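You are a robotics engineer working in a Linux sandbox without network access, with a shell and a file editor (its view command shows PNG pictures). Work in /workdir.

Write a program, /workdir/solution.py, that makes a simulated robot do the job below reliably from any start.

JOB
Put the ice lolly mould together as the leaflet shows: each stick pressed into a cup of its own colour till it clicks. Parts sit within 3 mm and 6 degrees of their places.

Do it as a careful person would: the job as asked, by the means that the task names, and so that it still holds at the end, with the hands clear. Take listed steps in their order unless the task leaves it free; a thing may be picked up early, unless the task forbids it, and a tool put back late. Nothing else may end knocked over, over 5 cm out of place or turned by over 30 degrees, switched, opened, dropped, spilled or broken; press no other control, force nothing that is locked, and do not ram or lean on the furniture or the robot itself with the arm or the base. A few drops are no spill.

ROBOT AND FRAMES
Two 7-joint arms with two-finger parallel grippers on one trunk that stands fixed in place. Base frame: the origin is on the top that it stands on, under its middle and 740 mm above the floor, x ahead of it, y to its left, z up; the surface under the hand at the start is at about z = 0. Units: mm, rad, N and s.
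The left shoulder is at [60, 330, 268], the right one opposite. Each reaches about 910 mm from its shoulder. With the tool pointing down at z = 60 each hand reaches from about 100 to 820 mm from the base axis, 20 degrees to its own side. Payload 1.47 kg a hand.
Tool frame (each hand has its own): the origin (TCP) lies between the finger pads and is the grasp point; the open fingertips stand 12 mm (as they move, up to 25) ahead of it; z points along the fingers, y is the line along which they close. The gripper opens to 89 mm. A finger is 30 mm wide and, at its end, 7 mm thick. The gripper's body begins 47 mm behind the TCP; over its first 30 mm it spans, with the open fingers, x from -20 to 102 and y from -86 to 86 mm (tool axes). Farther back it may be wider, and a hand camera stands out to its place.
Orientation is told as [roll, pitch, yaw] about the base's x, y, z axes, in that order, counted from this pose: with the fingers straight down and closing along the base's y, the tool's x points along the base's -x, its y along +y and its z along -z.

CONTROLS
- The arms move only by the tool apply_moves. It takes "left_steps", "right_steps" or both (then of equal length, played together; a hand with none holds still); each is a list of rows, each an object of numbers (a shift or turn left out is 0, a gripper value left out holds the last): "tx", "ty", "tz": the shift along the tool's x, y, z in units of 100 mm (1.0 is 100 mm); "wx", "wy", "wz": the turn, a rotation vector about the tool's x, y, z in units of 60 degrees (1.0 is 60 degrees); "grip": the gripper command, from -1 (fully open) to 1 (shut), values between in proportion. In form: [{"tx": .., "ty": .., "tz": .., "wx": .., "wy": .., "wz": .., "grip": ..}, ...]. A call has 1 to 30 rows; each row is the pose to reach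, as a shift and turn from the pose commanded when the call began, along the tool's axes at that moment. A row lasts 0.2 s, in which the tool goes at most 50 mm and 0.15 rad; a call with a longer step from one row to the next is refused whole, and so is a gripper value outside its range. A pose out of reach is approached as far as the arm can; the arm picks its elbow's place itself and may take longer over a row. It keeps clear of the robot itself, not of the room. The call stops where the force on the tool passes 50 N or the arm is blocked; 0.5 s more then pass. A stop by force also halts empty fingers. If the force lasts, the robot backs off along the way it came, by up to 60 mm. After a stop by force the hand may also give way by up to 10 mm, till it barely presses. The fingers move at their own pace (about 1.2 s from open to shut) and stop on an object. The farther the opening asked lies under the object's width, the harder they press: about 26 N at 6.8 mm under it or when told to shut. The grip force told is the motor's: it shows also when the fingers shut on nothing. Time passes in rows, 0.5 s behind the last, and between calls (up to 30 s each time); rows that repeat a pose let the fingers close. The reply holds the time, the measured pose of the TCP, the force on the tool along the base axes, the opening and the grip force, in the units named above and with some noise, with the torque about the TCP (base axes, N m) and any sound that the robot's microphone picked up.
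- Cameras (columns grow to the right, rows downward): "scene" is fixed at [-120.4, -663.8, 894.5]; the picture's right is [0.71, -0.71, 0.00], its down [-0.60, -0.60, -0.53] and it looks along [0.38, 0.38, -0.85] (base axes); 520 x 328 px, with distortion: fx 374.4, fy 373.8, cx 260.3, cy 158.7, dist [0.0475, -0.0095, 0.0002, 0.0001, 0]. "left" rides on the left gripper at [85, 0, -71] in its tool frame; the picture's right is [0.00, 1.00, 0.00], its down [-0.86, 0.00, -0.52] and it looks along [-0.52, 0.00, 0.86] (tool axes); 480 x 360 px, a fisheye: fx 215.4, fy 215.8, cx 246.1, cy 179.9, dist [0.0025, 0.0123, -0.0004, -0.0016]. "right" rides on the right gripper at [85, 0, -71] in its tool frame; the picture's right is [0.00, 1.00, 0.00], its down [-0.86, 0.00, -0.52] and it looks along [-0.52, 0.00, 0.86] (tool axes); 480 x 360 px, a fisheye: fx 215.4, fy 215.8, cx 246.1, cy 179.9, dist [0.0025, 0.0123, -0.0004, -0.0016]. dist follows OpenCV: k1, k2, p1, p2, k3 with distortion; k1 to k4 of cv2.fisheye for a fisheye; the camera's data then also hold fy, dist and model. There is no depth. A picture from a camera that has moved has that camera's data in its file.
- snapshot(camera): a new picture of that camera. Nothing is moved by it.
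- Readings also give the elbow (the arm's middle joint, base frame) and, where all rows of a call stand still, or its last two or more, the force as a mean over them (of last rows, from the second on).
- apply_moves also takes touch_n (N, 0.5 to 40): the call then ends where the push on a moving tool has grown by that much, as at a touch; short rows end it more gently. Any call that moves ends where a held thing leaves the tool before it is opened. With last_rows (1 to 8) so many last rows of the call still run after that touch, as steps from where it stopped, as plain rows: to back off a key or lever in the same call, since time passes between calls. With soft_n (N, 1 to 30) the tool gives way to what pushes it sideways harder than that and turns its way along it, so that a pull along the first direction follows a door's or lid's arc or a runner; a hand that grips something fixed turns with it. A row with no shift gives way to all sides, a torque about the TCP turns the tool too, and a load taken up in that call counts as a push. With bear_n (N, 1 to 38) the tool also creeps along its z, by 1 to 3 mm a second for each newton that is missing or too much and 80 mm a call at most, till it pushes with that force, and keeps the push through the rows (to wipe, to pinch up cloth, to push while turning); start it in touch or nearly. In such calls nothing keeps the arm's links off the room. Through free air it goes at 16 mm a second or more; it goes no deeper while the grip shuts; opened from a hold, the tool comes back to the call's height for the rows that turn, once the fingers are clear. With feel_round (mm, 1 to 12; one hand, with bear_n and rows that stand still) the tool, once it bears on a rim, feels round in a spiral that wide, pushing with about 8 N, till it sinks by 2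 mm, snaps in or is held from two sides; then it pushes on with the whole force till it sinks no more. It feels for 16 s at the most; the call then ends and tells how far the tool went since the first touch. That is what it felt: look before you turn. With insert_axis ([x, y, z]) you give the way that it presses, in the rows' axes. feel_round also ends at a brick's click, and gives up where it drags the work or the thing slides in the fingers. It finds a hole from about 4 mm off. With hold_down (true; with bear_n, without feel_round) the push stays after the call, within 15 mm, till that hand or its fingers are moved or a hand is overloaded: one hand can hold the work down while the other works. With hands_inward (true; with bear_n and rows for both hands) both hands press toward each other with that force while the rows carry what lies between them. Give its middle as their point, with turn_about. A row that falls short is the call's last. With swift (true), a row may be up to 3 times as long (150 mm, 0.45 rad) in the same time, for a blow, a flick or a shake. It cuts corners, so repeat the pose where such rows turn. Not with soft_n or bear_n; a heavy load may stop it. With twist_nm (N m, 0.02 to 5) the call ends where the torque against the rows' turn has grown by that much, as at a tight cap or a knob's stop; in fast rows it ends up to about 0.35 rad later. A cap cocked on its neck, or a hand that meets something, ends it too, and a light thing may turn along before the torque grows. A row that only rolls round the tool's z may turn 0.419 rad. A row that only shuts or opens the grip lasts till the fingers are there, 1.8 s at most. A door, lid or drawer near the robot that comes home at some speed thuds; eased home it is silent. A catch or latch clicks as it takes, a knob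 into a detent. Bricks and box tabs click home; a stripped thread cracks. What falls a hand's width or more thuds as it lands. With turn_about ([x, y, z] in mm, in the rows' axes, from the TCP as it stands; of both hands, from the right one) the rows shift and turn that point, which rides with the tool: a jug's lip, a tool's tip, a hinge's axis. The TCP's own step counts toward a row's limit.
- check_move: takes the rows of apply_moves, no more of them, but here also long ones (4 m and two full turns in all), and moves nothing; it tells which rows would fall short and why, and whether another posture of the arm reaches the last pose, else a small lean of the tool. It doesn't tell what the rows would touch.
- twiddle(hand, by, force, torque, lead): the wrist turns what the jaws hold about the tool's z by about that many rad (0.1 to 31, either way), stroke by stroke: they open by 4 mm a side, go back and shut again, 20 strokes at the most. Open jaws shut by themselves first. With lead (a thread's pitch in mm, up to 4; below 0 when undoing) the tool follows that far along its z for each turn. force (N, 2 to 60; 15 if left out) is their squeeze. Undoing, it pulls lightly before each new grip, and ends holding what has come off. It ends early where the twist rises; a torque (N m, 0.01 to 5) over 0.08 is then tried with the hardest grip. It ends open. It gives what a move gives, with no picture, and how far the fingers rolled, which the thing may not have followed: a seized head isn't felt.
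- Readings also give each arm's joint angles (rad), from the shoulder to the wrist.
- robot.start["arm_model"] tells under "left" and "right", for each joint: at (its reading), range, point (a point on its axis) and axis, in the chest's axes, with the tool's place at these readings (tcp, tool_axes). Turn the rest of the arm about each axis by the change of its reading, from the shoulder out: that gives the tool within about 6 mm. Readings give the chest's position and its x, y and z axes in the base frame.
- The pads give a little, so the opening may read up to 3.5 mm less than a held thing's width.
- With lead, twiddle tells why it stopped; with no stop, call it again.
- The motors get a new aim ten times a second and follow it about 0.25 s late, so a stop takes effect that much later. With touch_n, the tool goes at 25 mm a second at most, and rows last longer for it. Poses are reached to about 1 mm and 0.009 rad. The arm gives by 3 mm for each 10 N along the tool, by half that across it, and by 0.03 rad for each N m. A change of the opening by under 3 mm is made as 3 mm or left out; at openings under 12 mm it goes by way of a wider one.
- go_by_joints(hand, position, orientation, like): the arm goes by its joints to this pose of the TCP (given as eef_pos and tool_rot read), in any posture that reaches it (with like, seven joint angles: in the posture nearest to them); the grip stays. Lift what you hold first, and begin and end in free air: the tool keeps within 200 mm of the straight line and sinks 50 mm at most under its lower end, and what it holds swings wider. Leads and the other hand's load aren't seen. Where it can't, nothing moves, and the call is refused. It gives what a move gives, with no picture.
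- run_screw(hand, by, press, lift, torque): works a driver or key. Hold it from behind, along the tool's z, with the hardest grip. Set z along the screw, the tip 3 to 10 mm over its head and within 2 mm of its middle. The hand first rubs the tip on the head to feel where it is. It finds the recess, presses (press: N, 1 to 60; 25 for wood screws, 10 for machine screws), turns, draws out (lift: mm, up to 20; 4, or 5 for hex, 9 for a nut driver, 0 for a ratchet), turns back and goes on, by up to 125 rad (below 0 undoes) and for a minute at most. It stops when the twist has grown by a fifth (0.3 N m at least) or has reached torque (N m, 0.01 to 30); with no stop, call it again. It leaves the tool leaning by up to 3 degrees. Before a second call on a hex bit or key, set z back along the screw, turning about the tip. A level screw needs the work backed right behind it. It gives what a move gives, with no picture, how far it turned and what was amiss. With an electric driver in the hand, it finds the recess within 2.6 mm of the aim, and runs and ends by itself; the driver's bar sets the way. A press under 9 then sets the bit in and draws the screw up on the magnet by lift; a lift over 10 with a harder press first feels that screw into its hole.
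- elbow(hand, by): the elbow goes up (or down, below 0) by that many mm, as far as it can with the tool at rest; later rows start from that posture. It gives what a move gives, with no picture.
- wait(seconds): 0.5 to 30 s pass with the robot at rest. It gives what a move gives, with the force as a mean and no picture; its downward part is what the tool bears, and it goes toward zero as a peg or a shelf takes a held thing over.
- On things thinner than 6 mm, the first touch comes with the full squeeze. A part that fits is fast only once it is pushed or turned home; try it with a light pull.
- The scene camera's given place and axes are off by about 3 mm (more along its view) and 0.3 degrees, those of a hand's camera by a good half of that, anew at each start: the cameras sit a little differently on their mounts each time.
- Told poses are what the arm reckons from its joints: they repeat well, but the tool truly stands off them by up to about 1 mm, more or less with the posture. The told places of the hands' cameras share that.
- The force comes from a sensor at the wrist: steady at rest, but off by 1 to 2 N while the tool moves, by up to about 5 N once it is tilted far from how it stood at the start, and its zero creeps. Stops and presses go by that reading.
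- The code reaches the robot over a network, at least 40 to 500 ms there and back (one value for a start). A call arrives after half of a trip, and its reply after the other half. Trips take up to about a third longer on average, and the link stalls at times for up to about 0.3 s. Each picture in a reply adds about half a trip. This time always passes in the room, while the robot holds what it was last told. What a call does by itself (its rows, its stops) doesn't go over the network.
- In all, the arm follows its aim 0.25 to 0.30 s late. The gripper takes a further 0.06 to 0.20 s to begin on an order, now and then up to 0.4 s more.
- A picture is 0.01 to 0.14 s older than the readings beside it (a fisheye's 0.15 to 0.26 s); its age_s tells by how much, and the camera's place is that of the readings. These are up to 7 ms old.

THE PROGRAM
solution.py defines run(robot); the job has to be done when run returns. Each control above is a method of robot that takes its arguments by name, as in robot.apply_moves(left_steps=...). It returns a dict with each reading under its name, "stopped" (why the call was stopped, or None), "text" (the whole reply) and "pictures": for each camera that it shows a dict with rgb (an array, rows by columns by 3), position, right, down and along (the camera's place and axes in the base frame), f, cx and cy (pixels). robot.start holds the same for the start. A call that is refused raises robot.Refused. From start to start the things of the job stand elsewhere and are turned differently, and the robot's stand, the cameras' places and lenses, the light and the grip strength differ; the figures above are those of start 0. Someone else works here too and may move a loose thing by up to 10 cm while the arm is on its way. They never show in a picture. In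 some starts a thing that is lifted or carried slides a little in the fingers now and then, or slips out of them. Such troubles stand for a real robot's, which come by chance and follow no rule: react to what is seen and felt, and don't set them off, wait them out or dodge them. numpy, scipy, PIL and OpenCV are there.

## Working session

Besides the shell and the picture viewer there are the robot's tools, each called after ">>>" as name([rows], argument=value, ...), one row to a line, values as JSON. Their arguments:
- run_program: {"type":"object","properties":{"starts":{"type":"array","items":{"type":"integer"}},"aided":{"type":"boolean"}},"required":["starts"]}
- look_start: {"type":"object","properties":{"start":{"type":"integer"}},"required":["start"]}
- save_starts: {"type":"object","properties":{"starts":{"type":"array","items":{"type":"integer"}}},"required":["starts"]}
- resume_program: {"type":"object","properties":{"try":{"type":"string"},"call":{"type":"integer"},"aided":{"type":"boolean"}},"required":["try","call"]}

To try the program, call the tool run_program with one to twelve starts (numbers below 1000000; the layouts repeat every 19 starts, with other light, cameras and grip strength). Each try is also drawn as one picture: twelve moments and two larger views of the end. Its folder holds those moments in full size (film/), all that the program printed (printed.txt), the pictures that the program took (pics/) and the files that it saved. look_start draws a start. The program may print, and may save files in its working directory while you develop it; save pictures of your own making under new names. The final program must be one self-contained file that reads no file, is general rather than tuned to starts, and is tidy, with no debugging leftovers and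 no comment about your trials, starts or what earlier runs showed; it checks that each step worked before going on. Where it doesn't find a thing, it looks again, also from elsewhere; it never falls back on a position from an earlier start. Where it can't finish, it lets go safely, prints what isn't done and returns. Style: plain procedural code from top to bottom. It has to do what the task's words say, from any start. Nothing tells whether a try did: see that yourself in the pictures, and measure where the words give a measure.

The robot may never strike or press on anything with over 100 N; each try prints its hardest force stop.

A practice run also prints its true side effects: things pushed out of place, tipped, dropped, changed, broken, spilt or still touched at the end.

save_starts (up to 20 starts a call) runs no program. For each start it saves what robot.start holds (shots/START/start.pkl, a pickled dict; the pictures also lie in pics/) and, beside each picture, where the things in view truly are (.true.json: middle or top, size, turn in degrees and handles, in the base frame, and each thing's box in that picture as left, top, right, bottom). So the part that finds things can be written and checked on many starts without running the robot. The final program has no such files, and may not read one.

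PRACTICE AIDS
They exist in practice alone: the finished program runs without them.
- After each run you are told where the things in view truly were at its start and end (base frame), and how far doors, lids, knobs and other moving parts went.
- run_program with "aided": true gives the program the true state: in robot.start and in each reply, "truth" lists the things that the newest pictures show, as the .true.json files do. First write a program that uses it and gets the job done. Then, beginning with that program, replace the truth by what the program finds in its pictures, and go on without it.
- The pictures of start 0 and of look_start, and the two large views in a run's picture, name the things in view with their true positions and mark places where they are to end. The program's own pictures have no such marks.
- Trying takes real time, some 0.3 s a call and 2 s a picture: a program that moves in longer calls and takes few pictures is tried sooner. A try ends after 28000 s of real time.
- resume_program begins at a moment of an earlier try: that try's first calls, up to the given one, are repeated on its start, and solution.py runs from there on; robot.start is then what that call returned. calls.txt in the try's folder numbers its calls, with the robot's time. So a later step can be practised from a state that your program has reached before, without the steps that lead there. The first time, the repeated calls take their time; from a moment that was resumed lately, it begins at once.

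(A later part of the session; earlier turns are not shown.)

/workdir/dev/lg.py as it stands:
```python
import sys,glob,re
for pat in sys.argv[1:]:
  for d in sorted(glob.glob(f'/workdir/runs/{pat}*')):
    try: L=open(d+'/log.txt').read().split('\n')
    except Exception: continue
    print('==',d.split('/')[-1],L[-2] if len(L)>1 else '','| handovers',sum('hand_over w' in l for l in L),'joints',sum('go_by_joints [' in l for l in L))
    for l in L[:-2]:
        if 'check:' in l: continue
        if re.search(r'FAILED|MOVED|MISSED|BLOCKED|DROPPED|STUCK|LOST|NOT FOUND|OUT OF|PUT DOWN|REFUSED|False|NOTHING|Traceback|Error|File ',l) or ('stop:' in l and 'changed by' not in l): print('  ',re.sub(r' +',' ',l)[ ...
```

>>> run_program(starts=[130,149,135,141], aided=true)

```text
start 130: the program ran to its end; ended at 776 s after 478 calls; force stops 0; side effects: none; picture: runs/031_start130/film.png
truly, at the start (base frame, mm): lolly rack middle [269.0, -226.0, 30.0], turned 166.0 degrees; purple lolly cup middle [185.0, -17.0, 46.0], turned -96.0 degrees; orange lolly cup middle [366.0, 48.0, 14.0], turned 109.0 degrees; green lolly cup middle [321.0, -54.0, 38.0], turned -112.0 degrees; green lolly cup middle [249.0, 1.0, 46.0], turned -63.0 degrees; orange lolly cup middle [166.0, 55.0, 46.0], turned 89.0 degrees; purple lolly cup middle [313.0, 107.0, 46.0], turned -104.0 degrees; purple lolly stick middle [230.0, -448.0, 27.0], turned -94.0 degrees; orange lolly stick middle [189.0, -386.0, 55.0], turned -91.0 degrees; green lolly stick middle [120.0, -518.0, 18.0], turned 159.0 degrees; green lolly stick middle [269.0, -388.0, 55.0], turned -91.0 degrees; orange lolly stick middle [297.0, -547.0, 26.0], turned 137.0 degrees; purple lolly stick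 middle [186.0, -458.0, 55.0], turned -87.0 degrees; lolly mould leaflet middle [499.0, -245.0, 133.0], turned -90.0 degrees; blue school t-shirt middle [450.0, 224.0, 32.0], its own corners (two of the hem, then the upper outer ends) [[371.0, 219.0, 1.0], [443.0, 228.0, 1.0], [499.0, 126.0, 1.0], [395.0, 301.0, 1.0]], the middle of its top edge [534.0, 202.0, 5.0], 20% lying open; dial middle [750.0, -240.0, 208.0], turned to 0.0 degrees (shut 0.0, open 355.0)
truly, at the end (base frame, mm): lolly rack middle [270.0, -224.0, 30.0], turned 166.0 degrees; purple lolly cup middle [203.0, -240.0, 46.0], turned -14.0 degrees; orange lolly cup middle [263.0, -255.0, 46.0], turned -15.0 degrees; green lolly cup middle [217.0, -178.0, 46.0], turned 166.0 degrees; green lolly cup middle [323.0, -270.0, 46.0], turned 166.0 degrees; orange lolly cup middle [277.0, -192.0, 46.0], turned 166.0 degrees; purple lolly cup middle [338.0, -207.0, 46.0], turned -14.0 degrees; purple lolly stick middle [203.0, -240.0, 76.0], turned -14.0 degrees; orange lolly stick middle [278.0, -192.0, 76.0], turned -14.0 degrees; green lolly stick middle [323.0, -270.0, 76.0], turned 166.0 degrees; green lolly stick middle [217.0, -177.0, 76.0], turned 166.0 degrees; orange lolly stick middle [262.0, -255.0, 75.0], turned 165.0 degrees; purple lolly stick middle [338.0, -207.0, 76.0], turned 167.0 degrees; lolly stick board middle [217.0, -458.0, 28.0], turned -92.0 degrees; blue school t-shirt middle [450.0, 224.0, 32.0], its own corners (two of the hem, then the upper outer ends) [[371.0, 219.0, 1.0], [443.0, 228.0, 1.0], [499.0, 126.0, 1.0], [395.0, 301.0, 1.0]], the middle of its top edge [534.0, 202.0, 5.0], 20% lying open; kitchen scale middle [780.0, -500.0, 169.0], turned 0.0 degrees
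truly, parts that move: dial turns from 0 (shut) to 355 (open) degrees: 0 at the start, 0 to 0 on the way, 0 at the end
The mould is put together.

start 149: the program ran to its end; ended at 926 s after 547 calls; force stops 0; side effects: none; picture: runs/031_start149/film.png
truly, at the start (base frame, mm): lolly rack middle [269.0, -226.0, 30.0], turned 166.0 degrees; purple lolly cup middle [185.0, -17.0, 46.0], turned -96.0 degrees; orange lolly cup middle [366.0, 48.0, 14.0], turned 109.0 degrees; green lolly cup middle [321.0, -54.0, 38.0], turned -112.0 degrees; green lolly cup middle [249.0, 1.0, 46.0], turned -63.0 degrees; orange lolly cup middle [166.0, 55.0, 46.0], turned 89.0 degrees; purple lolly cup middle [313.0, 107.0, 46.0], turned -104.0 degrees; purple lolly stick middle [230.0, -448.0, 27.0], turned -94.0 degrees; orange lolly stick middle [189.0, -386.0, 55.0], turned -91.0 degrees; green lolly stick middle [120.0, -518.0, 18.0], turned 159.0 degrees; green lolly stick middle [269.0, -388.0, 55.0], turned -91.0 degrees; orange lolly stick middle [297.0, -547.0, 26.0], turned 137.0 degrees; purple lolly stick middle [186.0, -458.0, 55.0], turned -87.0 degrees; lolly mould leaflet middle [499.0, -245.0, 133.0], turned -90.0 degrees; lolly cup board middle [233.0, 51.0, 4.0], turned -96.0 degrees; dial middle [750.0, -240.0, 208.0], turned to 0.0 degrees (shut 0.0, open 355.0)
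truly, at the end (base frame, mm): lolly rack middle [268.0, -226.0, 30.0], turned 167.0 degrees; purple lolly cup middle [201.0, -244.0, 46.0], turned -14.0 degrees; orange lolly cup middle [260.0, -258.0, 46.0], turned -13.0 degrees; green lolly cup middle [216.0, -181.0, 46.0], turned 167.0 degrees; green lolly cup middle [321.0, -272.0, 46.0], turned 167.0 degrees; orange lolly cup middle [275.0, -195.0, 46.0], turned 167.0 degrees; purple lolly cup middle [336.0, -210.0, 46.0], turned -13.0 degrees; purple lolly stick middle [201.0, -244.0, 75.0], turned 166.0 degrees; orange lolly stick middle [275.0, -195.0, 76.0], turned -13.0 degrees; green lolly stick middle [322.0, -273.0, 76.0], turned 166.0 degrees; green lolly stick middle [216.0, -181.0, 76.0], turned 167.0 degrees; orange lolly stick middle [260.0, -258.0, 76.0], turned 166.0 degrees; purple lolly stick middle [336.0, -210.0, 76.0], turned -13.0 degrees; lolly stick board middle [226.0, -459.0, 28.0], turned -91.0 degrees; blue school t-shirt middle [450.0, 224.0, 32.0], its own corners (two of the hem, then the upper outer ends) [[371.0, 219.0, 1.0], [443.0, 228.0, 1.0], [499.0, 126.0, 1.0], [395.0, 301.0, 1.0]], the middle of its top edge [534.0, 202.0, 5.0], 20% lying open; kitchen scale middle [780.0, -500.0, 169.0], turned 0.0 degrees
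truly, parts that move: dial turns from 0 (shut) to 355 (open) degrees: 0 at the start, 0 to 0 on the way, 0 at the end
The mould is put together.

start 135: the program ran to its end; ended at 1055 s after 615 calls; force stops 0; side effects: none; picture: runs/031_start135/film.png
truly, at the start (base frame, mm): lolly rack middle [292.0, -184.0, 30.0], turned 9.0 degrees; purple lolly cup middle [218.0, -24.0, 46.0], turned -10.0 degrees; orange lolly cup middle [401.0, 80.0, 14.0], turned 99.0 degrees; green lolly cup middle [256.0, 112.0, 46.0], turned 28.0 degrees; green lolly cup middle [337.0, -13.0, 46.0], turned 77.0 degrees; orange lolly cup middle [242.0, 45.0, 46.0], turned -90.0 degrees; purple lolly cup middle [351.0, 118.0, 46.0], turned 73.0 degrees; purple lolly stick middle [341.0, -442.0, 54.0], turned -179.0 degrees; orange lolly stick middle [186.0, -436.0, 18.0], turned -93.0 degrees; green lolly stick middle [177.0, -509.0, 18.0], turned 164.0 degrees; green lolly stick middle [374.0, -372.0, 22.0], turned 3.0 degrees; orange lolly stick middle [282.0, -542.0, 26.0], turned 153.0 degrees; purple lolly stick middle [242.0, -455.0, 55.0], turned -90.0 degrees; lolly mould leaflet middle [546.0, -162.0, 133.0], turned -88.0 degrees; lolly cup board middle [282.0, 45.0, 4.0], turned -90.0 degrees; blue school t-shirt middle [500.0, 224.0, 32.0], its own corners (two of the hem, then the upper outer ends) [[421.0, 220.0, 1.0], [493.0, 228.0, 1.0], [549.0, 126.0, 1.0], [445.0, 301.0, 1.0]], the middle of its top edge [584.0, 202.0, 5.0], 20% lying open
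truly, at the end (base frame, mm): lolly rack middle [291.0, -184.0, 30.0], turned 8.0 degrees; purple lolly cup middle [349.0, -144.0, 46.0], turned 8.0 degrees; orange lolly cup middle [286.0, -153.0, 46.0], turned -173.0 degrees; green lolly cup middle [225.0, -161.0, 46.0], turned 8.0 degrees; green lolly cup middle [356.0, -208.0, 46.0], turned -172.0 degrees; orange lolly cup middle [296.0, -216.0, 46.0], turned 8.0 degrees; purple lolly cup middle [235.0, -224.0, 46.0], turned 8.0 degrees; purple lolly stick middle [235.0, -224.0, 75.0], turned -172.0 degrees; orange lolly stick middle [297.0, -216.0, 76.0], turned 8.0 degrees; green lolly stick middle [225.0, -161.0, 75.0], turned 8.0 degrees; green lolly stick middle [357.0, -208.0, 76.0], turned -172.0 degrees; orange lolly stick middle [286.0, -153.0, 76.0], turned 7.0 degrees; purple lolly stick middle [349.0, -144.0, 76.0], turned -172.0 degrees; lolly stick board middle [282.0, -455.0, 28.0], turned -90.0 degrees; blue school t-shirt middle [500.0, 224.0, 32.0], its own corners (two of the hem, then the upper outer ends) [[421.0, 220.0, 1.0], [493.0, 228.0, 1.0], [549.0, 126.0, 1.0], [445.0, 301.0, 1.0]], the middle of its top edge [584.0, 202.0, 5.0], 20% lying open
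The mould is put together.

start 141: the program ran to its end; ended at 1365 s after 640 calls; force stops 1, the hardest at 50 N; side effects: none; picture: runs/031_start141/film.png
truly, at the start (base frame, mm): lolly rack middle [264.0, -177.0, 30.0], turned 1.0 degrees; purple lolly cup middle [253.0, 16.0, 46.0], turned 164.0 degrees; orange lolly cup middle [322.0, 45.0, 46.0], turned -90.0 degrees; green lolly cup middle [386.0, 74.0, 38.0], turned 68.0 degrees; green lolly cup middle [281.0, -50.0, 46.0], turned -1.0 degrees; orange lolly cup middle [375.0, -67.0, 38.0], turned 93.0 degrees; purple lolly cup middle [280.0, 115.0, 46.0], turned 79.0 degrees; purple lolly stick middle [350.0, -458.0, 51.0], turned 152.0 degrees; orange lolly stick middle [281.0, -355.0, 26.0], turned -143.0 degrees; green lolly stick middle [248.0, -530.0, 55.0], turned -88.0 degrees; green lolly stick middle [383.0, -377.0, 18.0], turned 160.0 degrees; orange lolly stick middle [372.0, -575.0, 22.0], turned -48.0 degrees; purple lolly stick middle [263.0, -442.0, 54.0], turned 5.0 degrees; lolly mould leaflet middle [541.0, -136.0, 133.0], turned -93.0 degrees; lolly stick board middle [285.0, -456.0, 28.0], turned -88.0 degrees; blue school t-shirt middle [500.0, 224.0, 32.0], its own corners (two of the hem, then the upper outer ends) [[421.0, 219.0, 1.0], [493.0, 228.0, 1.0], [549.0, 126.0, 1.0], [445.0, 301.0, 1.0]], the middle of its top edge [584.0, 202.0, 5.0], 20% lying open
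truly, at the end (base frame, mm): lolly rack middle [267.0, -176.0, 30.0], turned 2.0 degrees; purple lolly cup middle [206.0, -211.0, 46.0], turned 2.0 degrees; orange lolly cup middle [267.0, -145.0, 46.0], turned 1.0 degrees; green lolly cup middle [205.0, -146.0, 46.0], turned 2.0 degrees; green lolly cup middle [330.0, -206.0, 46.0], turned 2.0 degrees; orange lolly cup middle [269.0, -208.0, 46.0], turned -178.0 degrees; purple lolly cup middle [328.0, -143.0, 46.0], turned 2.0 degrees; purple lolly stick middle [328.0, -143.0, 76.0], turned -178.0 degrees; orange lolly stick middle [267.0, -144.0, 75.0], turned -179.0 degrees; green lolly stick middle [330.0, -206.0, 76.0], turned 2.0 degrees; green lolly stick middle [205.0, -147.0, 75.0], turned -178.0 degrees; orange lolly stick middle [269.0, -208.0, 76.0], turned -179.0 degrees; purple lolly stick middle [206.0, -211.0, 76.0], turned 2.0 degrees; lolly stick board middle [285.0, -456.0, 28.0], turned -88.0 degrees; blue school t-shirt middle [500.0, 224.0, 32.0], its own corners (two of the hem, then the upper outer ends) [[421.0, 219.0, 1.0], [493.0, 228.0, 1.0], [549.0, 126.0, 1.0], [445.0, 301.0, 1.0]], the middle of its top edge [584.0, 202.0, 5.0], 20% lying open
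The mould is put together.
```

```bash
cd /workdir; python dev/lg.py 031 | cut -c1-220 | head -70; grep -h -E "go_by_joints.* q \[[^]]*, -[0-9.]+, [-0-9.]+\]$" -A2 runs/031*/log.txt | cut -c1-200 | head -40
```

```text
== 031_start130  776.5 c478 END cpu 109 real 878 done 12 | handovers 3 joints 8
    617.1 c378 close_on -> False gap 62.1 off [-2.9, -0.6, -63.9]
    617.1 c378 pick_up -> MISSED
    617.1 c378 fill -> MISSED
    624.9 c381 TRUTH MOVED lolly stick board [227.0, -459.0, 28.0] -91.0 -> [217.0, -458.0, 28.0] -92.0
== 031_start135 1054.7 c615 END cpu 147 real 1153 done 12 | handovers 6 joints 14
    699.0 c404 put_down PUT DOWN
    722.9 c413 fill -> PUT DOWN
    827.3 c483 stop: stopped in row 4 (left hand): the held thing left the tool; the comman [([279.3, 19.5, 237.4], [0.1, -0.6, -0.2])]
    830.6 c484 fill -> DROPPED
== 031_start141 1364.7 c640 END cpu 192 real 1411 done 12 | handovers 5 joints 17
    779.6 c373 REFUSED go_by_joints it found no way there; nothing moved
    791.3 c376 travel -> FAILED right [242.0, -301.0, 108.0] z[0.34, -0.47, -0.81]
    791.3 c376 pick_up -> OUT OF REACH
    802.9 c382 REFUSED go_by_joints it found no way there; nothing moved
    810.1 c385 travel -> FAILED right [247.0, -297.0, 108.0] z[0.34, -0.47, -0.81]
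    810.1 c385 pick_up -> OUT OF REACH
    824.5 c391 REFUSED go_by_joints it found no way there; nothing moved
    831.5 c394 travel -> FAILED right [242.0, -301.0, 108.0] z[0.34, -0.47, -0.81]
    831.5 c394 pick_up -> OUT OF REACH
    847.1 c400 REFUSED go_by_joints it found no way there; nothing moved
    855.0 c403 travel -> FAILED right [247.0, -297.0, 108.0] z[0.34, -0.47, -0.81]
    855.0 c403 pick_up -> OUT OF REACH
    870.1 c409 REFUSED go_by_joints it found no way there; nothing moved
    877.1 c412 travel -> FAILED right [242.0, -301.0, 108.0] z[0.34, -0.47, -0.81]
    877.1 c412 pick_up -> OUT OF REACH
    877.1 c412 fill -> OUT OF REACH
    945.7 c447 stop: stopped in row 9 (left hand): the held thing left the tool; the comman thud [([267.0, 12.9, 239.2], [-0.5, 0.5, -0.1])]
    951.1 c448 fill -> DROPPED
   1024.3 c478 travel -> FAILED right [269.0, -288.0, 108.0] z[0.11, -0.57, -0.82]
   1024.3 c478 pick_up -> OUT OF REACH
   1046.2 c488 stop: stopped in row 18 (right hand): the force on the tool passed its limit [([270.2, -286.1, 120.7], [-0.6, -1.2, 3.9])]
   1051.7 c488 travel -> FAILED right [269.0, -288.0, 108.0] z[0.11, -0.57, -0.82]
   1051.7 c488 pick_up -> OUT OF REACH
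   1092.0 c502 fill -> DROPPED
== 031_start149  925.5 c547 END cpu 123 real 1006 done 12 | handovers 4 joints 12
    587.3 c342 pick_up -> MOVED
    587.3 c342 fill -> MOVED
    617.1 c356 stop: stopped in row 3 (right hand): the held thing left the tool; the comma [([313.2, -535.2, 60.0], [-0.7, -0.4, -0.3])]
    619.8 c357 fill -> DROPPED
    740.6 c435 REFUSED go_by_joints it found no way there; nothing moved
    740.6 c435 travel -> FAILED left [322.0, -270.0, 178.0] z[-0.0, -0.01, -1.0]
    740.6 c435 seat_held -> OUT OF REACH
 446.5 c281     go_by_joints ['right'] [152.0, -605.0, 280.0] like [-0.1, -0.9, -0.6, 2.8, 2.6, -1.2, -1.0] q [0.3, -0.6, -1.1, 2.1, 2.6, -1.4, -1.3]
 462.2 c287     close_on -> True gap 8.1 off [-0.1, -0.4, 0.2]
 464.9 c290     see_held -> right or-stick[188.0, -385.0, 145.0] t0 y89 sup0.66 sc27 ERR[-0.5, 0.4, -0.4] dt0 dy-0 w8 z[-0.0, 0.0, -1.0] tip[-6.0, -0.0, 57.7] gap 8.1 P54 S34
--
 478.1 c291     go_by_joints ['right'] [150.0, -606.0, 280.0] like [-2.1, -0.5, 0.5, 2.8, -2.7, -0.8, 1.8] q [-2.7, -0.5, 1.0, 2.1, -2.6, -1.3, 1.9]
 494.1 c297     close_on -> True gap 10.8 off [0.6, 0.4, -0.1]
 497.0 c300     see_held -> right or-stick[186.0, -436.0, 108.0] t111 y-94 sup0.65 sc4 ERR[0.7, 0.4, 0.4] dt1 dy0 w11 z[0.0, -0.97, 0.26] tip[0.0, -8.7, 23.3] gap 10.8 P58 S37
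--
 782.1 c375     go_by_joints ['right'] [154.0, -604.0, 280.0] like [-2.2, -1.1, 1.0, 2.8, -2.6, -0.8, 2.1] q [-2.5, -1.1, 1.0, 2.2, -2.7, -1.1, 2.1]
 791.3 c376     check: right hand would fall short: row 10, 11, 12, 13 (row 10: the arm would meet the robot's body; short by 10.0 mm and 0.0 rad; another posture of the arm reaches the last pose)
 791.3 c376     travel -> FAILED right [242.0, -301.0, 108.0] z[0.34, -0.47, -0.81]
--
 805.2 c384     go_by_joints ['right'] [346.0, -280.0, 280.0] like [-0.8, -1.1, 1.1, 2.8, -2.6, -0.7, -0.9] q [-1.1, -1.0, 1.0, 2.2, -2.7, -1.1, -0.9]
 810.1 c385     check: right hand would fall short: row 2, 3, 4, 5 (row 2: the arm would meet the robot's body; short by 22.0 mm and 0.0 rad; another posture of the arm reaches the last pose)
 810.1 c385     travel -> FAILED right [247.0, -297.0, 108.0] z[0.34, -0.47, -0.81]
--
 826.9 c393     go_by_joints ['right'] [346.0, -284.0, 280.0] like [-0.8, -1.1, 1.0, 2.8, -2.6, -0.8, 2.1] q [-1.2, -1.2, 0.9, 2.3, -2.5, -1.2, 2.0]
 831.5 c394     check: right hand would fall short: row 3, 4, 5 (row 3: the arm would meet the robot's body; short by 91.0 mm and 0.0 rad; another posture of the arm reaches the last pose)
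 831.5 c394     travel -> FAILED right [242.0, -301.0, 108.0] z[0.34, -0.47, -0.81]
--
 850.1 c402     go_by_joints ['right'] [346.0, -280.0, 280.0] like [-0.8, -1.1, 1.1, 2.8, -2.6, -0.7, -0.9] q [-1.1, -1.0, 1.0, 2.2, -2.7, -1.1, -0.9]
 855.0 c403     check: right hand would fall short: row 2, 3, 4, 5 (row 2: the arm would meet the robot's body; short by 22.0 mm and 0.0 rad; another posture of the arm reaches the last pose)
 855.0 c403     travel -> FAILED right [247.0, -297.0, 108.0] z[0.34, -0.47, -0.81]
--
 872.6 c411     go_by_joints ['right'] [346.0, -284.0, 280.0] like [-0.8, -1.1, 1.0, 2.8, -2.6, -0.8, 2.1] q [-1.2, -1.2, 0.9, 2.3, -2.5, -1.2, 2.0]
 877.1 c412     check: right hand would fall short: row 3, 4, 5 (row 3: the arm would meet the robot's body; short by 93.0 mm and 0.0 rad; another posture of the arm reaches the last pose)
 877.1 c412     travel -> FAILED right [242.0, -301.0, 108.0] z[0.34, -0.47, -0.81]
--
 478.9 c283     go_by_joints ['right'] [155.0, -604.0, 280.0] like [-0.1, -0.9, -0.6, 2.8, 2.6, -1.2, -1.0] q [0.4, -0.6, -1.1, 2.1, 2.6, -1.4, -1.3]
 494.5 c289     close_on -> True gap 8.1 off [0.5, 0.4, -0.0]
 497.4 c292     see_held -> right or-stick[189.0, -386.0, 146.0] t1 y89 sup0.60 sc20 ERR[0.0, -1.0, 0.6] dt1 dy0 w8 z[-0.0, 0.0, -1.0] tip[-6.0, 0.1, 56.3] gap 8.1 P54 S34
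```

```bash
cd /workdir; awk '$1>750 && $1<1130' runs/031_start141/log.txt | cut -c1-235 | grep -v -E "check: .*(row 1[0-9]|joint 7)" | head -90
```

```text
 763.5 c367   look_closely -> right [280.0, -354.0, 26.0] views 2 P71 loose 2 or-stick[280.0, -354.0, 26.0] t125 y-143 sup0.90 sc1260 ERR[-0.6, -0.3, 0.3] dt1 dy-0 S48
 763.5 c367   pick_up right cost 20.1 w9 z[-0.0, -1.0, 0.0] tip[-0.0, 5.0, 48.5] spare 22 skew 0
 763.5 c368     check: right hand would fall short: row 9, 10 (row 9: joint 4 at its end (1 is at the shoulder); short by 38.0 mm and 0.0 rad; another posture of the arm reaches the last pose)
 763.5 c370     check: right hand would fall short: row 5, 6, 7, 8, 9, 10, 11, 12, 13, 14, 15 (row 5: joint 2, 7 at its end (1 is at the shoulder); short by 2.0 mm and 0.07 rad; another posture of the arm reaches the last pose)
 763.5 c371     check: right hand would fall short: row 5, 6, 7, 8, 9, 10, 11, 12, 13, 14, 15, 16 (row 5: joint 2, 7 at its end (1 is at the shoulder); short by 1.0 mm and 0.087 rad; another posture of the arm reaches the last pose)
 779.6 c373     REFUSED go_by_joints it found no way there; nothing moved
 782.1 c375     go_by_joints ['right'] [154.0, -604.0, 280.0] like [-2.2, -1.1, 1.0, 2.8, -2.6, -0.8, 2.1] q [-2.5, -1.1, 1.0, 2.2, -2.7, -1.1, 2.1]
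 791.3 c376     travel -> FAILED right [242.0, -301.0, 108.0] z[0.34, -0.47, -0.81]
 791.3 c376   pick_up -> OUT OF REACH
 791.3 c376   pick_up right cost 24.1 w9 z[-0.0, -1.0, 0.0] tip[-6.0, 5.0, 48.5] spare 22 skew 0
 791.3 c377     check: right hand would fall short: row 3, 4, 5, 6, 7, 8 (row 3: the arm would meet the robot's body; short by 38.0 mm and 0.244 rad; another posture of the arm reaches the last pose)
 791.3 c378     check: right hand would fall short: row 4, 5, 6, 7, 8, 9, 10 (row 4: joint 6, 7 at its end (1 is at the shoulder); short by 7.0 mm and 0.035 rad; another posture of the arm reaches the last pose)
 791.3 c379     check: right hand would fall short: row 9, 10, 11, 12, 13, 14, 15, 16 (row 9: the arm would meet the robot's body; short by 6.0 mm and 0.07 rad; another posture of the arm reaches the last pose)
 802.9 c382     REFUSED go_by_joints it found no way there; nothing moved
 805.2 c384     go_by_joints ['right'] [346.0, -280.0, 280.0] like [-0.8, -1.1, 1.1, 2.8, -2.6, -0.7, -0.9] q [-1.1, -1.0, 1.0, 2.2, -2.7, -1.1, -0.9]
 810.1 c385     check: right hand would fall short: row 2, 3, 4, 5 (row 2: the arm would meet the robot's body; short by 22.0 mm and 0.0 rad; another posture of the arm reaches the last pose)
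 810.1 c385     travel -> FAILED right [247.0, -297.0, 108.0] z[0.34, -0.47, -0.81]
 810.1 c385   pick_up -> OUT OF REACH
 810.1 c385   pick_up right cost 50.1 w9 z[-0.0, -1.0, 0.0] tip[-0.0, 5.0, 48.5] spare 22 skew 0
 810.1 c386     check: right hand would fall short: row 7, 8, 9, 10, 11 (row 7: joint 5, 7 at its end (1 is at the shoulder); short by 3.0 mm and 0.07 rad; another posture of the arm reaches the last pose)
 810.1 c387     check: right hand would fall short: row 8, 9, 10, 11, 12, 13 (row 8: joint 5, 7 at its end (1 is at the shoulder); short by 2.0 mm and 0.105 rad; another posture of the arm reaches the last pose)
 810.1 c389     check: right hand would fall short: row 5, 10, 11, 12, 13, 14, 15, 16 (row 5: joint 5, 6 at its end (1 is at the shoulder); short by 6.0 mm and 0.332 rad; another posture of the arm reaches the last pose)
 824.5 c391     REFUSED go_by_joints it found no way there; nothing moved
 826.9 c393     go_by_joints ['right'] [346.0, -284.0, 280.0] like [-0.8, -1.1, 1.0, 2.8, -2.6, -0.8, 2.1] q [-1.2, -1.2, 0.9, 2.3, -2.5, -1.2, 2.0]
 831.5 c394     check: right hand would fall short: row 3, 4, 5 (row 3: the arm would meet the robot's body; short by 91.0 mm and 0.0 rad; another posture of the arm reaches the last pose)
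 831.5 c394     travel -> FAILED right [242.0, -301.0, 108.0] z[0.34, -0.47, -0.81]
 831.5 c394   pick_up -> OUT OF REACH
 831.5 c394   pick_up right cost 54.1 w9 z[-0.0, -1.0, 0.0] tip[-6.0, 5.0, 48.5] spare 22 skew 0
 831.5 c395     check: right hand would fall short: row 5, 6, 7, 8, 9, 10, 11 (row 5: joint 6, 7 at its end (1 is at the shoulder); short by 9.0 mm and 0.244 rad; another posture of the arm reaches the last pose)
 831.5 c396     check: right hand would fall short: row 5, 6, 7, 8, 9, 10, 11, 12 (row 5: joint 6, 7 at its end (1 is at the shoulder); short by 8.0 mm and 0.332 rad; another posture of the arm reaches the last pose)
 847.1 c400     REFUSED go_by_joints it found no way there; nothing moved
 850.1 c402     go_by_joints ['right'] [346.0, -280.0, 280.0] like [-0.8, -1.1, 1.1, 2.8, -2.6, -0.7, -0.9] q [-1.1, -1.0, 1.0, 2.2, -2.7, -1.1, -0.9]
 855.0 c403     check: right hand would fall short: row 2, 3, 4, 5 (row 2: the arm would meet the robot's body; short by 22.0 mm and 0.0 rad; another posture of the arm reaches the last pose)
 855.0 c403     travel -> FAILED right [247.0, -297.0, 108.0] z[0.34, -0.47, -0.81]
 855.0 c403   pick_up -> OUT OF REACH
 855.0 c403   pick_up right cost 80.1 w9 z[-0.0, -1.0, 0.0] tip[-0.0, 5.0, 48.5] spare 22 skew 0
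 855.0 c404     check: right hand would fall short: row 7, 8, 9, 10, 11 (row 7: joint 5, 7 at its end (1 is at the shoulder); short by 3.0 mm and 0.07 rad; another posture of the arm reaches the last pose)
 855.0 c405     check: right hand would fall short: row 8, 9, 10, 11, 12, 13 (row 8: joint 5, 7 at its end (1 is at the shoulder); short by 2.0 mm and 0.087 rad; another posture of the arm reaches the last pose)
 855.0 c407     check: right hand would fall short: row 5, 10, 11, 12, 13, 14, 15, 16 (row 5: joint 5, 6 at its end (1 is at the shoulder); short by 7.0 mm and 0.314 rad; another posture of the arm reaches the last pose)
 870.1 c409     REFUSED go_by_joints it found no way there; nothing moved
 872.6 c411     go_by_joints ['right'] [346.0, -284.0, 280.0] like [-0.8, -1.1, 1.0, 2.8, -2.6, -0.8, 2.1] q [-1.2, -1.2, 0.9, 2.3, -2.5, -1.2, 2.0]
 877.1 c412     check: right hand would fall short: row 3, 4, 5 (row 3: the arm would meet the robot's body; short by 93.0 mm and 0.0 rad; another posture of the arm reaches the last pose)
 877.1 c412     travel -> FAILED right [242.0, -301.0, 108.0] z[0.34, -0.47, -0.81]
 877.1 c412   pick_up -> OUT OF REACH
 877.1 c412 fill -> OUT OF REACH
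 877.1 c412 fill stick 5 green S49
 890.1 c418   look_closely -> right [383.0, -377.0, 17.0] views 2 P73 loose 2 gr-stick[383.0, -377.0, 17.0] t111 y160 sup0.87 sc1158 ERR[0.0, 0.2, -0.9] dt0 dy-0 S50
 890.1 c418   pick_up right cost 9.0 w11 z[0.0, -0.97, 0.26] tip[0.0, -4.8, 22.3] spare 22 skew 0
 904.5 c424     close_on -> True gap 11.2 off [-0.3, 0.5, -0.1]
 908.2 c427     see_held -> right gr-stick[384.0, -378.0, 107.0] t111 y160 sup0.90 sc84 ERR[0.4, -0.6, 0.4] dt1 dy-0 w11 z[0.0, -0.97, 0.25] tip[0.3, -4.0, 22.1] gap 10.8 P75 S51
 908.2 c427   hand_over w8 z[0.0, 0.0, -1.0] tip[0.0, 0.0, 57.0] S52
 921.8 c434     see_held -> right gr-stick[300.0, 61.0, 223.0] t52 y-180 sup0.91 sc67 ERR[1.1, 0.1, 0.2] dt1 dy0 w11 z[0.0, -0.97, 0.23] tip[0.2, -4.0, 21.5] gap 10.8 P77 S53
 930.1 c438     close_on -> True gap 8.0 off [0.8, -0.0, 0.0]
 933.9 c442     see_held -> left gr-stick[299.0, 61.0, 223.0] t52 y180 sup0.66 sc50 ERR[0.5, 0.1, -0.9] dt1 dy-0 w8 z[-0.0, -0.01, -1.0] tip[-1.3, 0.2, 57.0] gap 8.0 P79 S54
 940.2 c445     go_by_joints ['right'] [410.0, -640.0, 290.0] like [-0.7, -0.0, -0.0, 1.9, -0.0, 1.3, -2.3] q [-0.9, -0.0, 0.2, 1.9, 0.0, 1.3, -2.3]
 945.7 c447   stop: stopped in row 9 (left hand): the held thing left the tool; the comman thud [([267.0, 12.9, 239.2], [-0.5, 0.5, -0.1])]
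 951.1 c448   fill -> DROPPED
 951.1 c448 survey 1
 968.5 c460   go_by_joints ['left'] [250.0, 470.0, 280.0] like [-1.0, -0.9, 0.2, 2.6, 0.2, 1.5, 2.3] q [-1.0, -0.9, 0.2, 2.6, 0.2, 1.5, 2.3]
 986.6 c469   check_seats -> 10 P85 S55
 986.6 c469 survey -> rack [265.5, -178.3] y-178.4 ERR[0.5, -0.3] -0.4 stand [284.7, -456.6] y-87.9 ERR[-0.3, -0.6] 0.1 leaflet [454.0, -132.0] y-95.0 plan [1, 0, 2, 2, 0, 1] loose 2 unsure [] mounts [[1.3, 1.4, 4.1], [0.7, -2.0, -0.7]
 986.6 c469 fill stick 4 orange S56
1007.0 c475   look_closely -> right [280.0, -355.0, 26.0] views 2 P87 loose 2 or-stick[281.0, -355.0, 26.0] t125 y-143 sup0.91 sc1263 ERR[-0.3, -0.6, 0.4] dt1 dy-0 S57
1007.0 c475   pick_up right cost 23.2 w9 z[-0.0, -1.0, 0.0] tip[-6.0, 5.0, 48.5] spare 22 skew 26
1024.3 c478     travel -> FAILED right [269.0, -288.0, 108.0] z[0.11, -0.57, -0.82]
1024.3 c478   pick_up -> OUT OF REACH
1024.3 c478   pick_up right cost 23.2 w9 z[-0.0, -1.0, 0.0] tip[-6.0, 5.0, 48.5] spare 22 skew 26
1024.3 c481     check: right hand would fall short: row 4 (row 4: joint 2, 4 at its end (1 is at the shoulder); short by 2.0 mm and 0.209 rad; another posture of the arm reaches the last pose)
1043.0 c486     go_by_joints ['right'] [410.0, -640.0, 290.0] like [-0.7, -0.0, -0.0, 1.9, -0.0, 1.3, -2.3] q [-0.6, -0.0, -0.1, 1.9, -0.0, 1.3, -2.3]
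1046.2 c488     stop: stopped in row 18 (right hand): the force on the tool passed its limit  [([270.2, -286.1, 120.7], [-0.6, -1.2, 3.9])]
1051.7 c488     travel -> FAILED right [269.0, -288.0, 108.0] z[0.11, -0.57, -0.82]
1051.7 c488   pick_up -> OUT OF REACH
1051.7 c488   pick_up left cost 26.2 w9 z[-0.0, -1.0, 0.0] tip[-6.0, 5.0, 48.5] spare 22 skew 26
1089.7 c501     close_on -> True gap 8.0 off [-0.0, 3.4, -2.7]
1092.0 c502   fill -> DROPPED
1092.0 c502 survey 2
1092.0 c503   check: left hand would fall short: row 9 (row 9: the arm would meet the robot's body; short by 27.0 mm and 0.192 rad; another posture of the arm reaches the last pose)
1114.6 c517   go_by_joints ['left'] [250.0, 470.0, 280.0] like [-1.0, -0.9, 0.2, 2.6, 0.2, 1.5, 2.3] q [-1.0, -0.9, 0.2, 2.6, 0.2, 1.5, 2.3]
```

```bash
cd /workdir; awk '$1>585 && $1<660' runs/031_start130/log.txt | cut -c1-235; echo; awk '$1>610 && $1<730' runs/031_start135/log.txt | cut -c1-235; echo;  awk '$1>715 && $1<760' runs/031_start149/log.txt | cut -c1-235
```

```text
 601.1 c370   look_closely -> right [297.0, -547.0, 25.0] views 2 P67 loose 2 or-stick[296.0, -547.0, 27.0] t125 y136 sup0.89 sc1214 ERR[-0.9, -0.4, 1.1] dt1 dy-1 S45
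 601.1 c370   pick_up right cost 16.6 w48 z[0.0, -0.97, 0.26] tip[0.0, -2.3, 58.3] spare 14 skew 26
 617.1 c378     close_on -> False gap 62.1 off [-2.9, -0.6, -63.9]
 617.1 c378   pick_up -> MISSED
 617.1 c378 fill -> MISSED
 617.1 c378 fill stick 5 green S46
 624.9 c381   TRUTH MOVED lolly stick board [227.0, -459.0, 28.0] -91.0 -> [217.0, -458.0, 28.0] -92.0
 628.6 c384   look_closely -> right [120.0, -518.0, 18.0] views 2 P70 loose 2 gr-stick[113.0, -516.0, 18.0] t112 y156 sup0.87 sc1358 ERR[-0.5, 1.0, -0.4] dt1 dy-0 S47
 628.6 c384   pick_up right cost 8.5 w11 z[0.0, -0.71, 0.71] tip[0.0, -6.4, 27.4] spare 22 skew 0
 628.6 c385     check: right hand would fall short: row 8, 9, 10, 11, 12 (row 8: joint 5, 7 at its end (1 is at the shoulder); short by 5.0 mm and 0.349 rad; another posture of the arm reaches the last pose)
 628.6 c386     check: right hand would fall short: row 9, 10, 11, 12, 13, 14 (row 9: joint 5, 7 at its end (1 is at the shoulder); short by 1.0 mm and 0.349 rad; another posture of the arm reaches the last pose)
 643.1 c393     close_on -> True gap 11.3 off [0.6, 0.2, -0.2]
 645.8 c396     see_held -> right gr-stick[113.0, -516.0, 108.0] t112 y156 sup0.87 sc10 ERR[-0.7, -0.1, 1.0] dt2 dy0 w11 z[0.0, -0.71, 0.71] tip[0.0, -6.4, 27.4] gap 11.3 P72 S48
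 645.8 c396   hand_over w8 z[0.0, 0.0, -1.0] tip[0.0, 0.0, 57.0] S49

 616.0 c363   press_stick -> seated rack [291.2, -184.8] y-172.2 ERR[0.2, -0.8] -0.2
 616.0 c363 fill -> seated
 616.0 c363 fill stick 3 purple S46
 628.8 c369   look_closely -> right [243.0, -456.0, 54.0] views 2 P70 loose 3 pu-stick[242.0, -455.0, 55.0] t1 y90 sup0.95 sc1272 ERR[0.1, -0.5, -0.1] dt1 dy0 S47
 628.8 c369   pick_up right cost 1.6 w8 z[0.0, 0.0, -1.0] tip[0.0, 0.0, 57.0] spare 22 skew 0
 641.1 c375     close_on -> True gap 7.9 off [-0.8, 0.0, 0.1]
 644.0 c378     see_held -> right pu-stick[243.0, -457.0, 144.0] t0 y90 sup0.83 sc32 ERR[0.4, -0.7, -1.0] dt0 dy-0 w8 z[0.0, 0.0, -1.0] tip[0.0, 0.1, 57.7] gap 7.9 P72 S48
 648.3 c381   see_held -> right pu-stick[347.0, -144.0, 136.0] t0 y8 sup0.84 sc21 ERR[-1.1, 0.5, -1.4] dt0 dy-0 w8 z[0.0, 0.0, -1.0] tip[0.1, 0.1, 59.0] gap 7.9 P73 S49
 652.2 c383   off [0.8, 0.2, 27.9] F [0.5, -0.3, 0.3]
 652.2 c384   sound: None snap [([348.6, -143.5, 114.6], [-0.6, -0.9, 7.1])]
 660.4 c388   press_stick -> seated rack [291.5, -184.5] y-171.7 ERR[0.5, -0.5] 0.3
 660.4 c388 fill -> seated
 660.4 c388 fill stick 4 orange S50
 678.2 c394   look_closely -> right [282.0, -543.0, 25.0] views 2 P75 loose 2 or-stick[282.0, -543.0, 26.0] t112 y153 sup0.77 sc952 ERR[-0.4, -1.1, 0.4] dt1 dy-0 S51
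 678.2 c394   pick_up right cost 21.7 w9 z[-0.0, -1.0, 0.0] tip[6.0, 5.0, 48.5] spare 22 skew 17
 690.7 c399     stop: stopped in row 9 (right hand): the force on the tool changed by as muc  [([281.2, -524.9, 51.4], [0.5, 0.1, 0.6])]
 696.0 c401     close_on -> True gap 5.6 off [1.0, 2.0, -3.0]
 699.0 c404     see_held -> right or-stick[285.0, -544.0, 117.0] t110 y171 sup0.73 sc66 ERR[1.6, 1.1, 0.6] dt3 dy1 w9 z[0.0, -1.0, -0.02] tip[6.0, 7.7, 49.7] gap 3.2 P77 S52
 699.0 c404   put_down PUT DOWN
 699.0 c405     check: right hand would fall short: row 9, 10, 11 (row 9: the arm would meet the robot's body; short by 36.0 mm and 0.192 rad; another posture of the arm reaches the last pose)
 699.0 c406     check: right hand would fall short: row 9, 10, 11 (row 9: the arm would meet the robot's body; short by 36.0 mm and 0.192 rad; another posture of the arm reaches the last pose)
 714.9 c410     stop: stopped in row 14 (right hand): the force on the tool changed by as mu  [([199.7, 0.5, 56.1], [0.6, -0.4, 1.3])]
 722.9 c413 fill -> PUT DOWN
 722.9 c413 survey 1
 727.4 c416   go_by_joints ['right'] [410.0, -640.0, 290.0] like [-0.7, -0.0, 0.0, 1.9, 0.0, 1.3, 2.4] q [-0.6, -0.0, -0.1, 1.9, -0.0, 1.3, 2.4]

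 716.3 c414     go_by_joints ['left'] [333.0, 232.0, 280.0] like [0.3, 0.1, -0.4, 2.8, 1.5, 1.8, -1.4] q [-0.2, 0.0, -0.4, 2.6, 1.1, 2.0, -1.2]
 723.9 c419     see_held -> right gr-stick[301.0, 57.0, 229.0] t103 y-179 sup0.62 sc35 ERR[0.2, -1.9, -2.0] dt-14 dy-1 w11 z[0.02, -0.24, 0.97] tip[-0.4, 3.0, 27.8] gap 10.8 P78 S49
 729.7 c423     close_on -> True gap 8.4 off [-0.3, 1.5, -0.6]
 733.7 c427     see_held -> left gr-stick[301.0, 56.0, 228.0] t104 y-179 sup0.75 sc41 ERR[-0.6, -1.7, -0.7] dt-0 dy-0 w8 z[-0.0, -0.01, -1.0] tip[-0.1, 0.9, 57.8] gap 8.1 P80 S50
 738.2 c430   check: left hand would fall short: row 2, 3, 4, 5, 6, 7, 8, 9, 10, 11 (row 2: the arm would meet the robot's body; short by 8.0 mm and 0.07 rad; another posture of the arm reaches the last pose)
 738.2 c431   check: left hand would fall short: row 2, 3, 4, 5, 6, 7, 8, 9, 10, 11, 12 (row 2: the arm would meet the robot's body; short by 8.0 mm and 0.07 rad; another posture of the arm reaches the last pose)
 738.2 c432   check: left hand would fall short: row 7, 8, 9, 10, 11, 12, 13, 14, 15, 16 (row 7: the arm is stretched; short by 9.0 mm and 0.122 rad; another posture of the arm reaches the last pose)
 738.2 c433   check: left hand would fall short: row 7, 8, 9, 10, 11, 12, 13, 14, 15, 16, 17 (row 7: the arm is stretched; short by 9.0 mm and 0.122 rad; another posture of the arm reaches the last pose)
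 740.6 c435   REFUSED go_by_joints it found no way there; nothing moved
 740.6 c435   travel -> FAILED left [322.0, -270.0, 178.0] z[-0.0, -0.01, -1.0]
 740.6 c435   seat_held -> OUT OF REACH
 745.2 c438   see_held -> left gr-stick[320.0, -271.0, 135.0] t0 y166 sup0.75 sc17 ERR[-1.7, -0.2, -2.8] dt-1 dy0 w8 z[-0.0, -0.01, -1.0] tip[-0.0, 0.9, 59.1] gap 8.1 P81 S51
 749.0 c440   off [0.4, 0.0, 28.0] F [0.2, -0.6, 0.5]
 749.0 c441   sound: None snap [([320.2, -273.4, 114.4], [0.6, 0.9, 5.5])]
 756.6 c445   press_stick -> seated rack [267.8, -226.1] y-13.5 ERR[-0.2, -0.1] -0.5
 756.6 c445 fill -> seated
 756.6 c445 fill stick 3 purple S52
```

```bash
cd /workdir; sed -n 474,490p runs/031_start141/calls.txt; cat > solution.py <<'EOF'
import numpy as np
def run(robot):
    def show(r):
        print({k: r[k] for k in r if k.startswith(('right_', 'left_elbow', 'left_eef', 'stopped'))})
    show(robot.start)
    for c in ('scene', 'left', 'right'):
        robot.snapshot(camera=c)
    r = robot.apply_moves(right_steps=[dict(ty=0.0, tz=0.0)])
    show(r)
    from scipy.spatial.transform import Rotation
    R = Rotation.from_euler('xyz', r['right_tool_rot']).as_matrix() @ np.diag([-1., 1, -1])
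    print(R.round(2))
    d = R.T @ np.array([0, 0, -1.0])
    r = robot.apply_moves(right_steps=[dict(zip(('tx', 'ty', 'tz'), (d * 0.02 * i).tolist())) for i in range(1, 10)], touch_n=6)
    show(r); print(r['text'])
    for c in ('scene', 'right'):
        robot.snapshot(camera=c)
EOF
```

```text
474 1031.9 s check_move
475 1032.5 s check_move
476 1033.1 s check_move
477 1033.7 s check_move
478 1039.1 s apply_moves
479 1039.7 s check_move
480 1043.0 s apply_moves
481 1046.2 s go_by_joints
482 1046.8 s check_move
483 1051.7 s apply_moves
484 1059.3 s check_move
485 1059.8 s check_move
486 1060.3 s check_move
487 1065.7 s apply_moves
488 1071.1 s apply_moves
489 1073.5 s apply_moves
490 1074.1 s check_move
```

>>> resume_program(try="031_start141", call=488, aided=true)

```text
start 141: the program ran to its end; ended at 1073 s after 7 calls; force stops 0; side effects: none; picture: runs/032_start141/film.png
truly, at the start (base frame, mm): lolly rack middle [264.0, -177.0, 30.0], turned 1.0 degrees; purple lolly cup middle [253.0, 16.0, 46.0], turned 164.0 degrees; orange lolly cup middle [322.0, 45.0, 46.0], turned -90.0 degrees; green lolly cup middle [386.0, 74.0, 38.0], turned 68.0 degrees; green lolly cup middle [281.0, -50.0, 46.0], turned -1.0 degrees; orange lolly cup middle [375.0, -67.0, 38.0], turned 93.0 degrees; purple lolly cup middle [280.0, 115.0, 46.0], turned 79.0 degrees; purple lolly stick middle [350.0, -458.0, 51.0], turned 152.0 degrees; orange lolly stick middle [281.0, -355.0, 26.0], turned -143.0 degrees; green lolly stick middle [248.0, -530.0, 55.0], turned -88.0 degrees; green lolly stick middle [383.0, -377.0, 18.0], turned 160.0 degrees; orange lolly stick middle [372.0, -575.0, 22.0], turned -48.0 degrees; purple lolly stick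 middle [263.0, -442.0, 54.0], turned 5.0 degrees; lolly mould leaflet middle [541.0, -136.0, 133.0], turned -93.0 degrees; lolly stick board middle [285.0, -456.0, 28.0], turned -88.0 degrees; blue school t-shirt middle [500.0, 224.0, 32.0], its own corners (two of the hem, then the upper outer ends) [[421.0, 219.0, 1.0], [493.0, 228.0, 1.0], [549.0, 126.0, 1.0], [445.0, 301.0, 1.0]], the middle of its top edge [584.0, 202.0, 5.0], 20% lying open
truly, at the end (base frame, mm): lolly rack middle [267.0, -176.0, 30.0], turned 2.0 degrees; purple lolly cup middle [205.0, -210.0, 46.0], turned 2.0 degrees; orange lolly cup middle [266.0, -144.0, 46.0], turned 1.0 degrees; green lolly cup middle [204.0, -146.0, 46.0], turned 2.0 degrees; green lolly cup middle [329.0, -206.0, 46.0], turned 2.0 degrees; orange lolly cup middle [268.0, -207.0, 46.0], turned -179.0 degrees; purple lolly cup middle [327.0, -142.0, 46.0], turned 2.0 degrees; purple lolly stick middle [327.0, -142.0, 76.0], turned -178.0 degrees; orange lolly stick middle [281.0, -354.0, 26.0], turned -143.0 degrees; green lolly stick middle [329.0, -206.0, 76.0], turned 2.0 degrees; green lolly stick middle [218.0, -78.0, 22.0], turned -140.0 degrees; orange lolly stick middle [268.0, -207.0, 76.0], turned -179.0 degrees; purple lolly stick middle [206.0, -210.0, 76.0], turned 2.0 degrees; lolly stick board middle [285.0, -456.0, 28.0], turned -88.0 degrees; blue school t-shirt middle [500.0, 224.0, 32.0], its own corners (two of the hem, then the upper outer ends) [[421.0, 219.0, 1.0], [493.0, 228.0, 1.0], [549.0, 126.0, 1.0], [445.0, 301.0, 1.0]], the middle of its top edge [584.0, 202.0, 5.0], 20% lying open
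{'stopped': None, 'left_eef_pos': [249.9, 470.2, 279.7], 'left_elbow': [-36.9, 156.1, 488.9], 'right_eef_pos': [390.9, -593.6, 269.4], 'right_tool_rot': [-0.089, 0.009, 1.318], 'right_ft_force': [0.1, 0.0, -0.5], 'right_ft_torque': [0.01, -0.03, 0.03], 'right_finger_gap': 31.5, 'right_gripper_force': 0.2, 'right_joint angles': [-1.285, -0.29, 0.539, 2.196, 0.202, 1.121, 0.983], 'right_elbow': [73.9, -284.0, 562.0]}
{'stopped': None, 'left_eef_pos': [249.9, 470.2, 279.7], 'left_elbow': [-36.9, 156.1, 488.9], 'right_eef_pos': [390.8, -593.4, 269.4], 'right_tool_rot': [-0.089, 0.01, 1.321], 'right_ft_force': [0.1, -0.1, -0.5], 'right_mean force': [0.06, -0.13, -0.63], 'right_ft_torque': [0.02, -0.02, 0.03], 'right_finger_gap': 31.5, 'right_gripper_force': 0.0, 'right_joint angles': [-1.285, -0.291, 0.539, 2.197, 0.202, 1.121, 0.981], 'right_elbow': [74.0, -283.0, 562.0]}
[[-0.25 -0.97  0.08]
 [-0.97  0.25 -0.03]
 [ 0.01 -0.09 -1.  ]]
{'stopped': None, 'left_eef_pos': [249.9, 470.2, 279.7], 'left_elbow': [-36.9, 156.1, 488.9], 'right_eef_pos': [391.2, -593.3, 251.0], 'right_tool_rot': [-0.089, 0.01, 1.321], 'right_ft_force': [0.3, 0.0, -0.6], 'right_ft_torque': [0.01, -0.01, 0.03], 'right_finger_gap': 31.5, 'right_gripper_force': 0.1, 'right_joint angles': [-1.279, -0.276, 0.545, 2.238, 0.199, 1.065, 0.984], 'right_elbow': [76.1, -287.0, 561.9]}
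time: 1070.9
left_eef_pos: [249.9, 470.2, 279.7]
left_tool_rot: [0.001, -0.003, 0.003]
left_ft_force: [-0.3, 0.5, -0.1]
left_ft_torque: [-0.08, -0.03, 0.02]
left_finger_gap: 88.7
left_gripper_force: 0.1
left_joint angles: [-0.998, -0.906, 0.246, 2.574, 0.195, 1.456, 2.278]
left_elbow: [-36.9, 156.1, 488.9]
right_eef_pos: [391.2, -593.3, 251.0]
right_tool_rot: [-0.089, 0.01, 1.321]
right_ft_force: [0.3, 0.0, -0.6]
right_ft_torque: [0.01, -0.01, 0.03]
right_finger_gap: 31.5
right_gripper_force: 0.1
right_joint angles: [-1.279, -0.276, 0.545, 2.238, 0.199, 1.065, 0.984]
right_elbow: [76.1, -287.0, 561.9]
right joints allow a turn about the tool's z of: [2.793, -4.189]
chest position: [0.1, -0.0, 268.2]
chest axes: [[1.0, 0.0, 0.0], [0.0, 1.0, 0.0], [0.0, 0.0, 1.0]]
```

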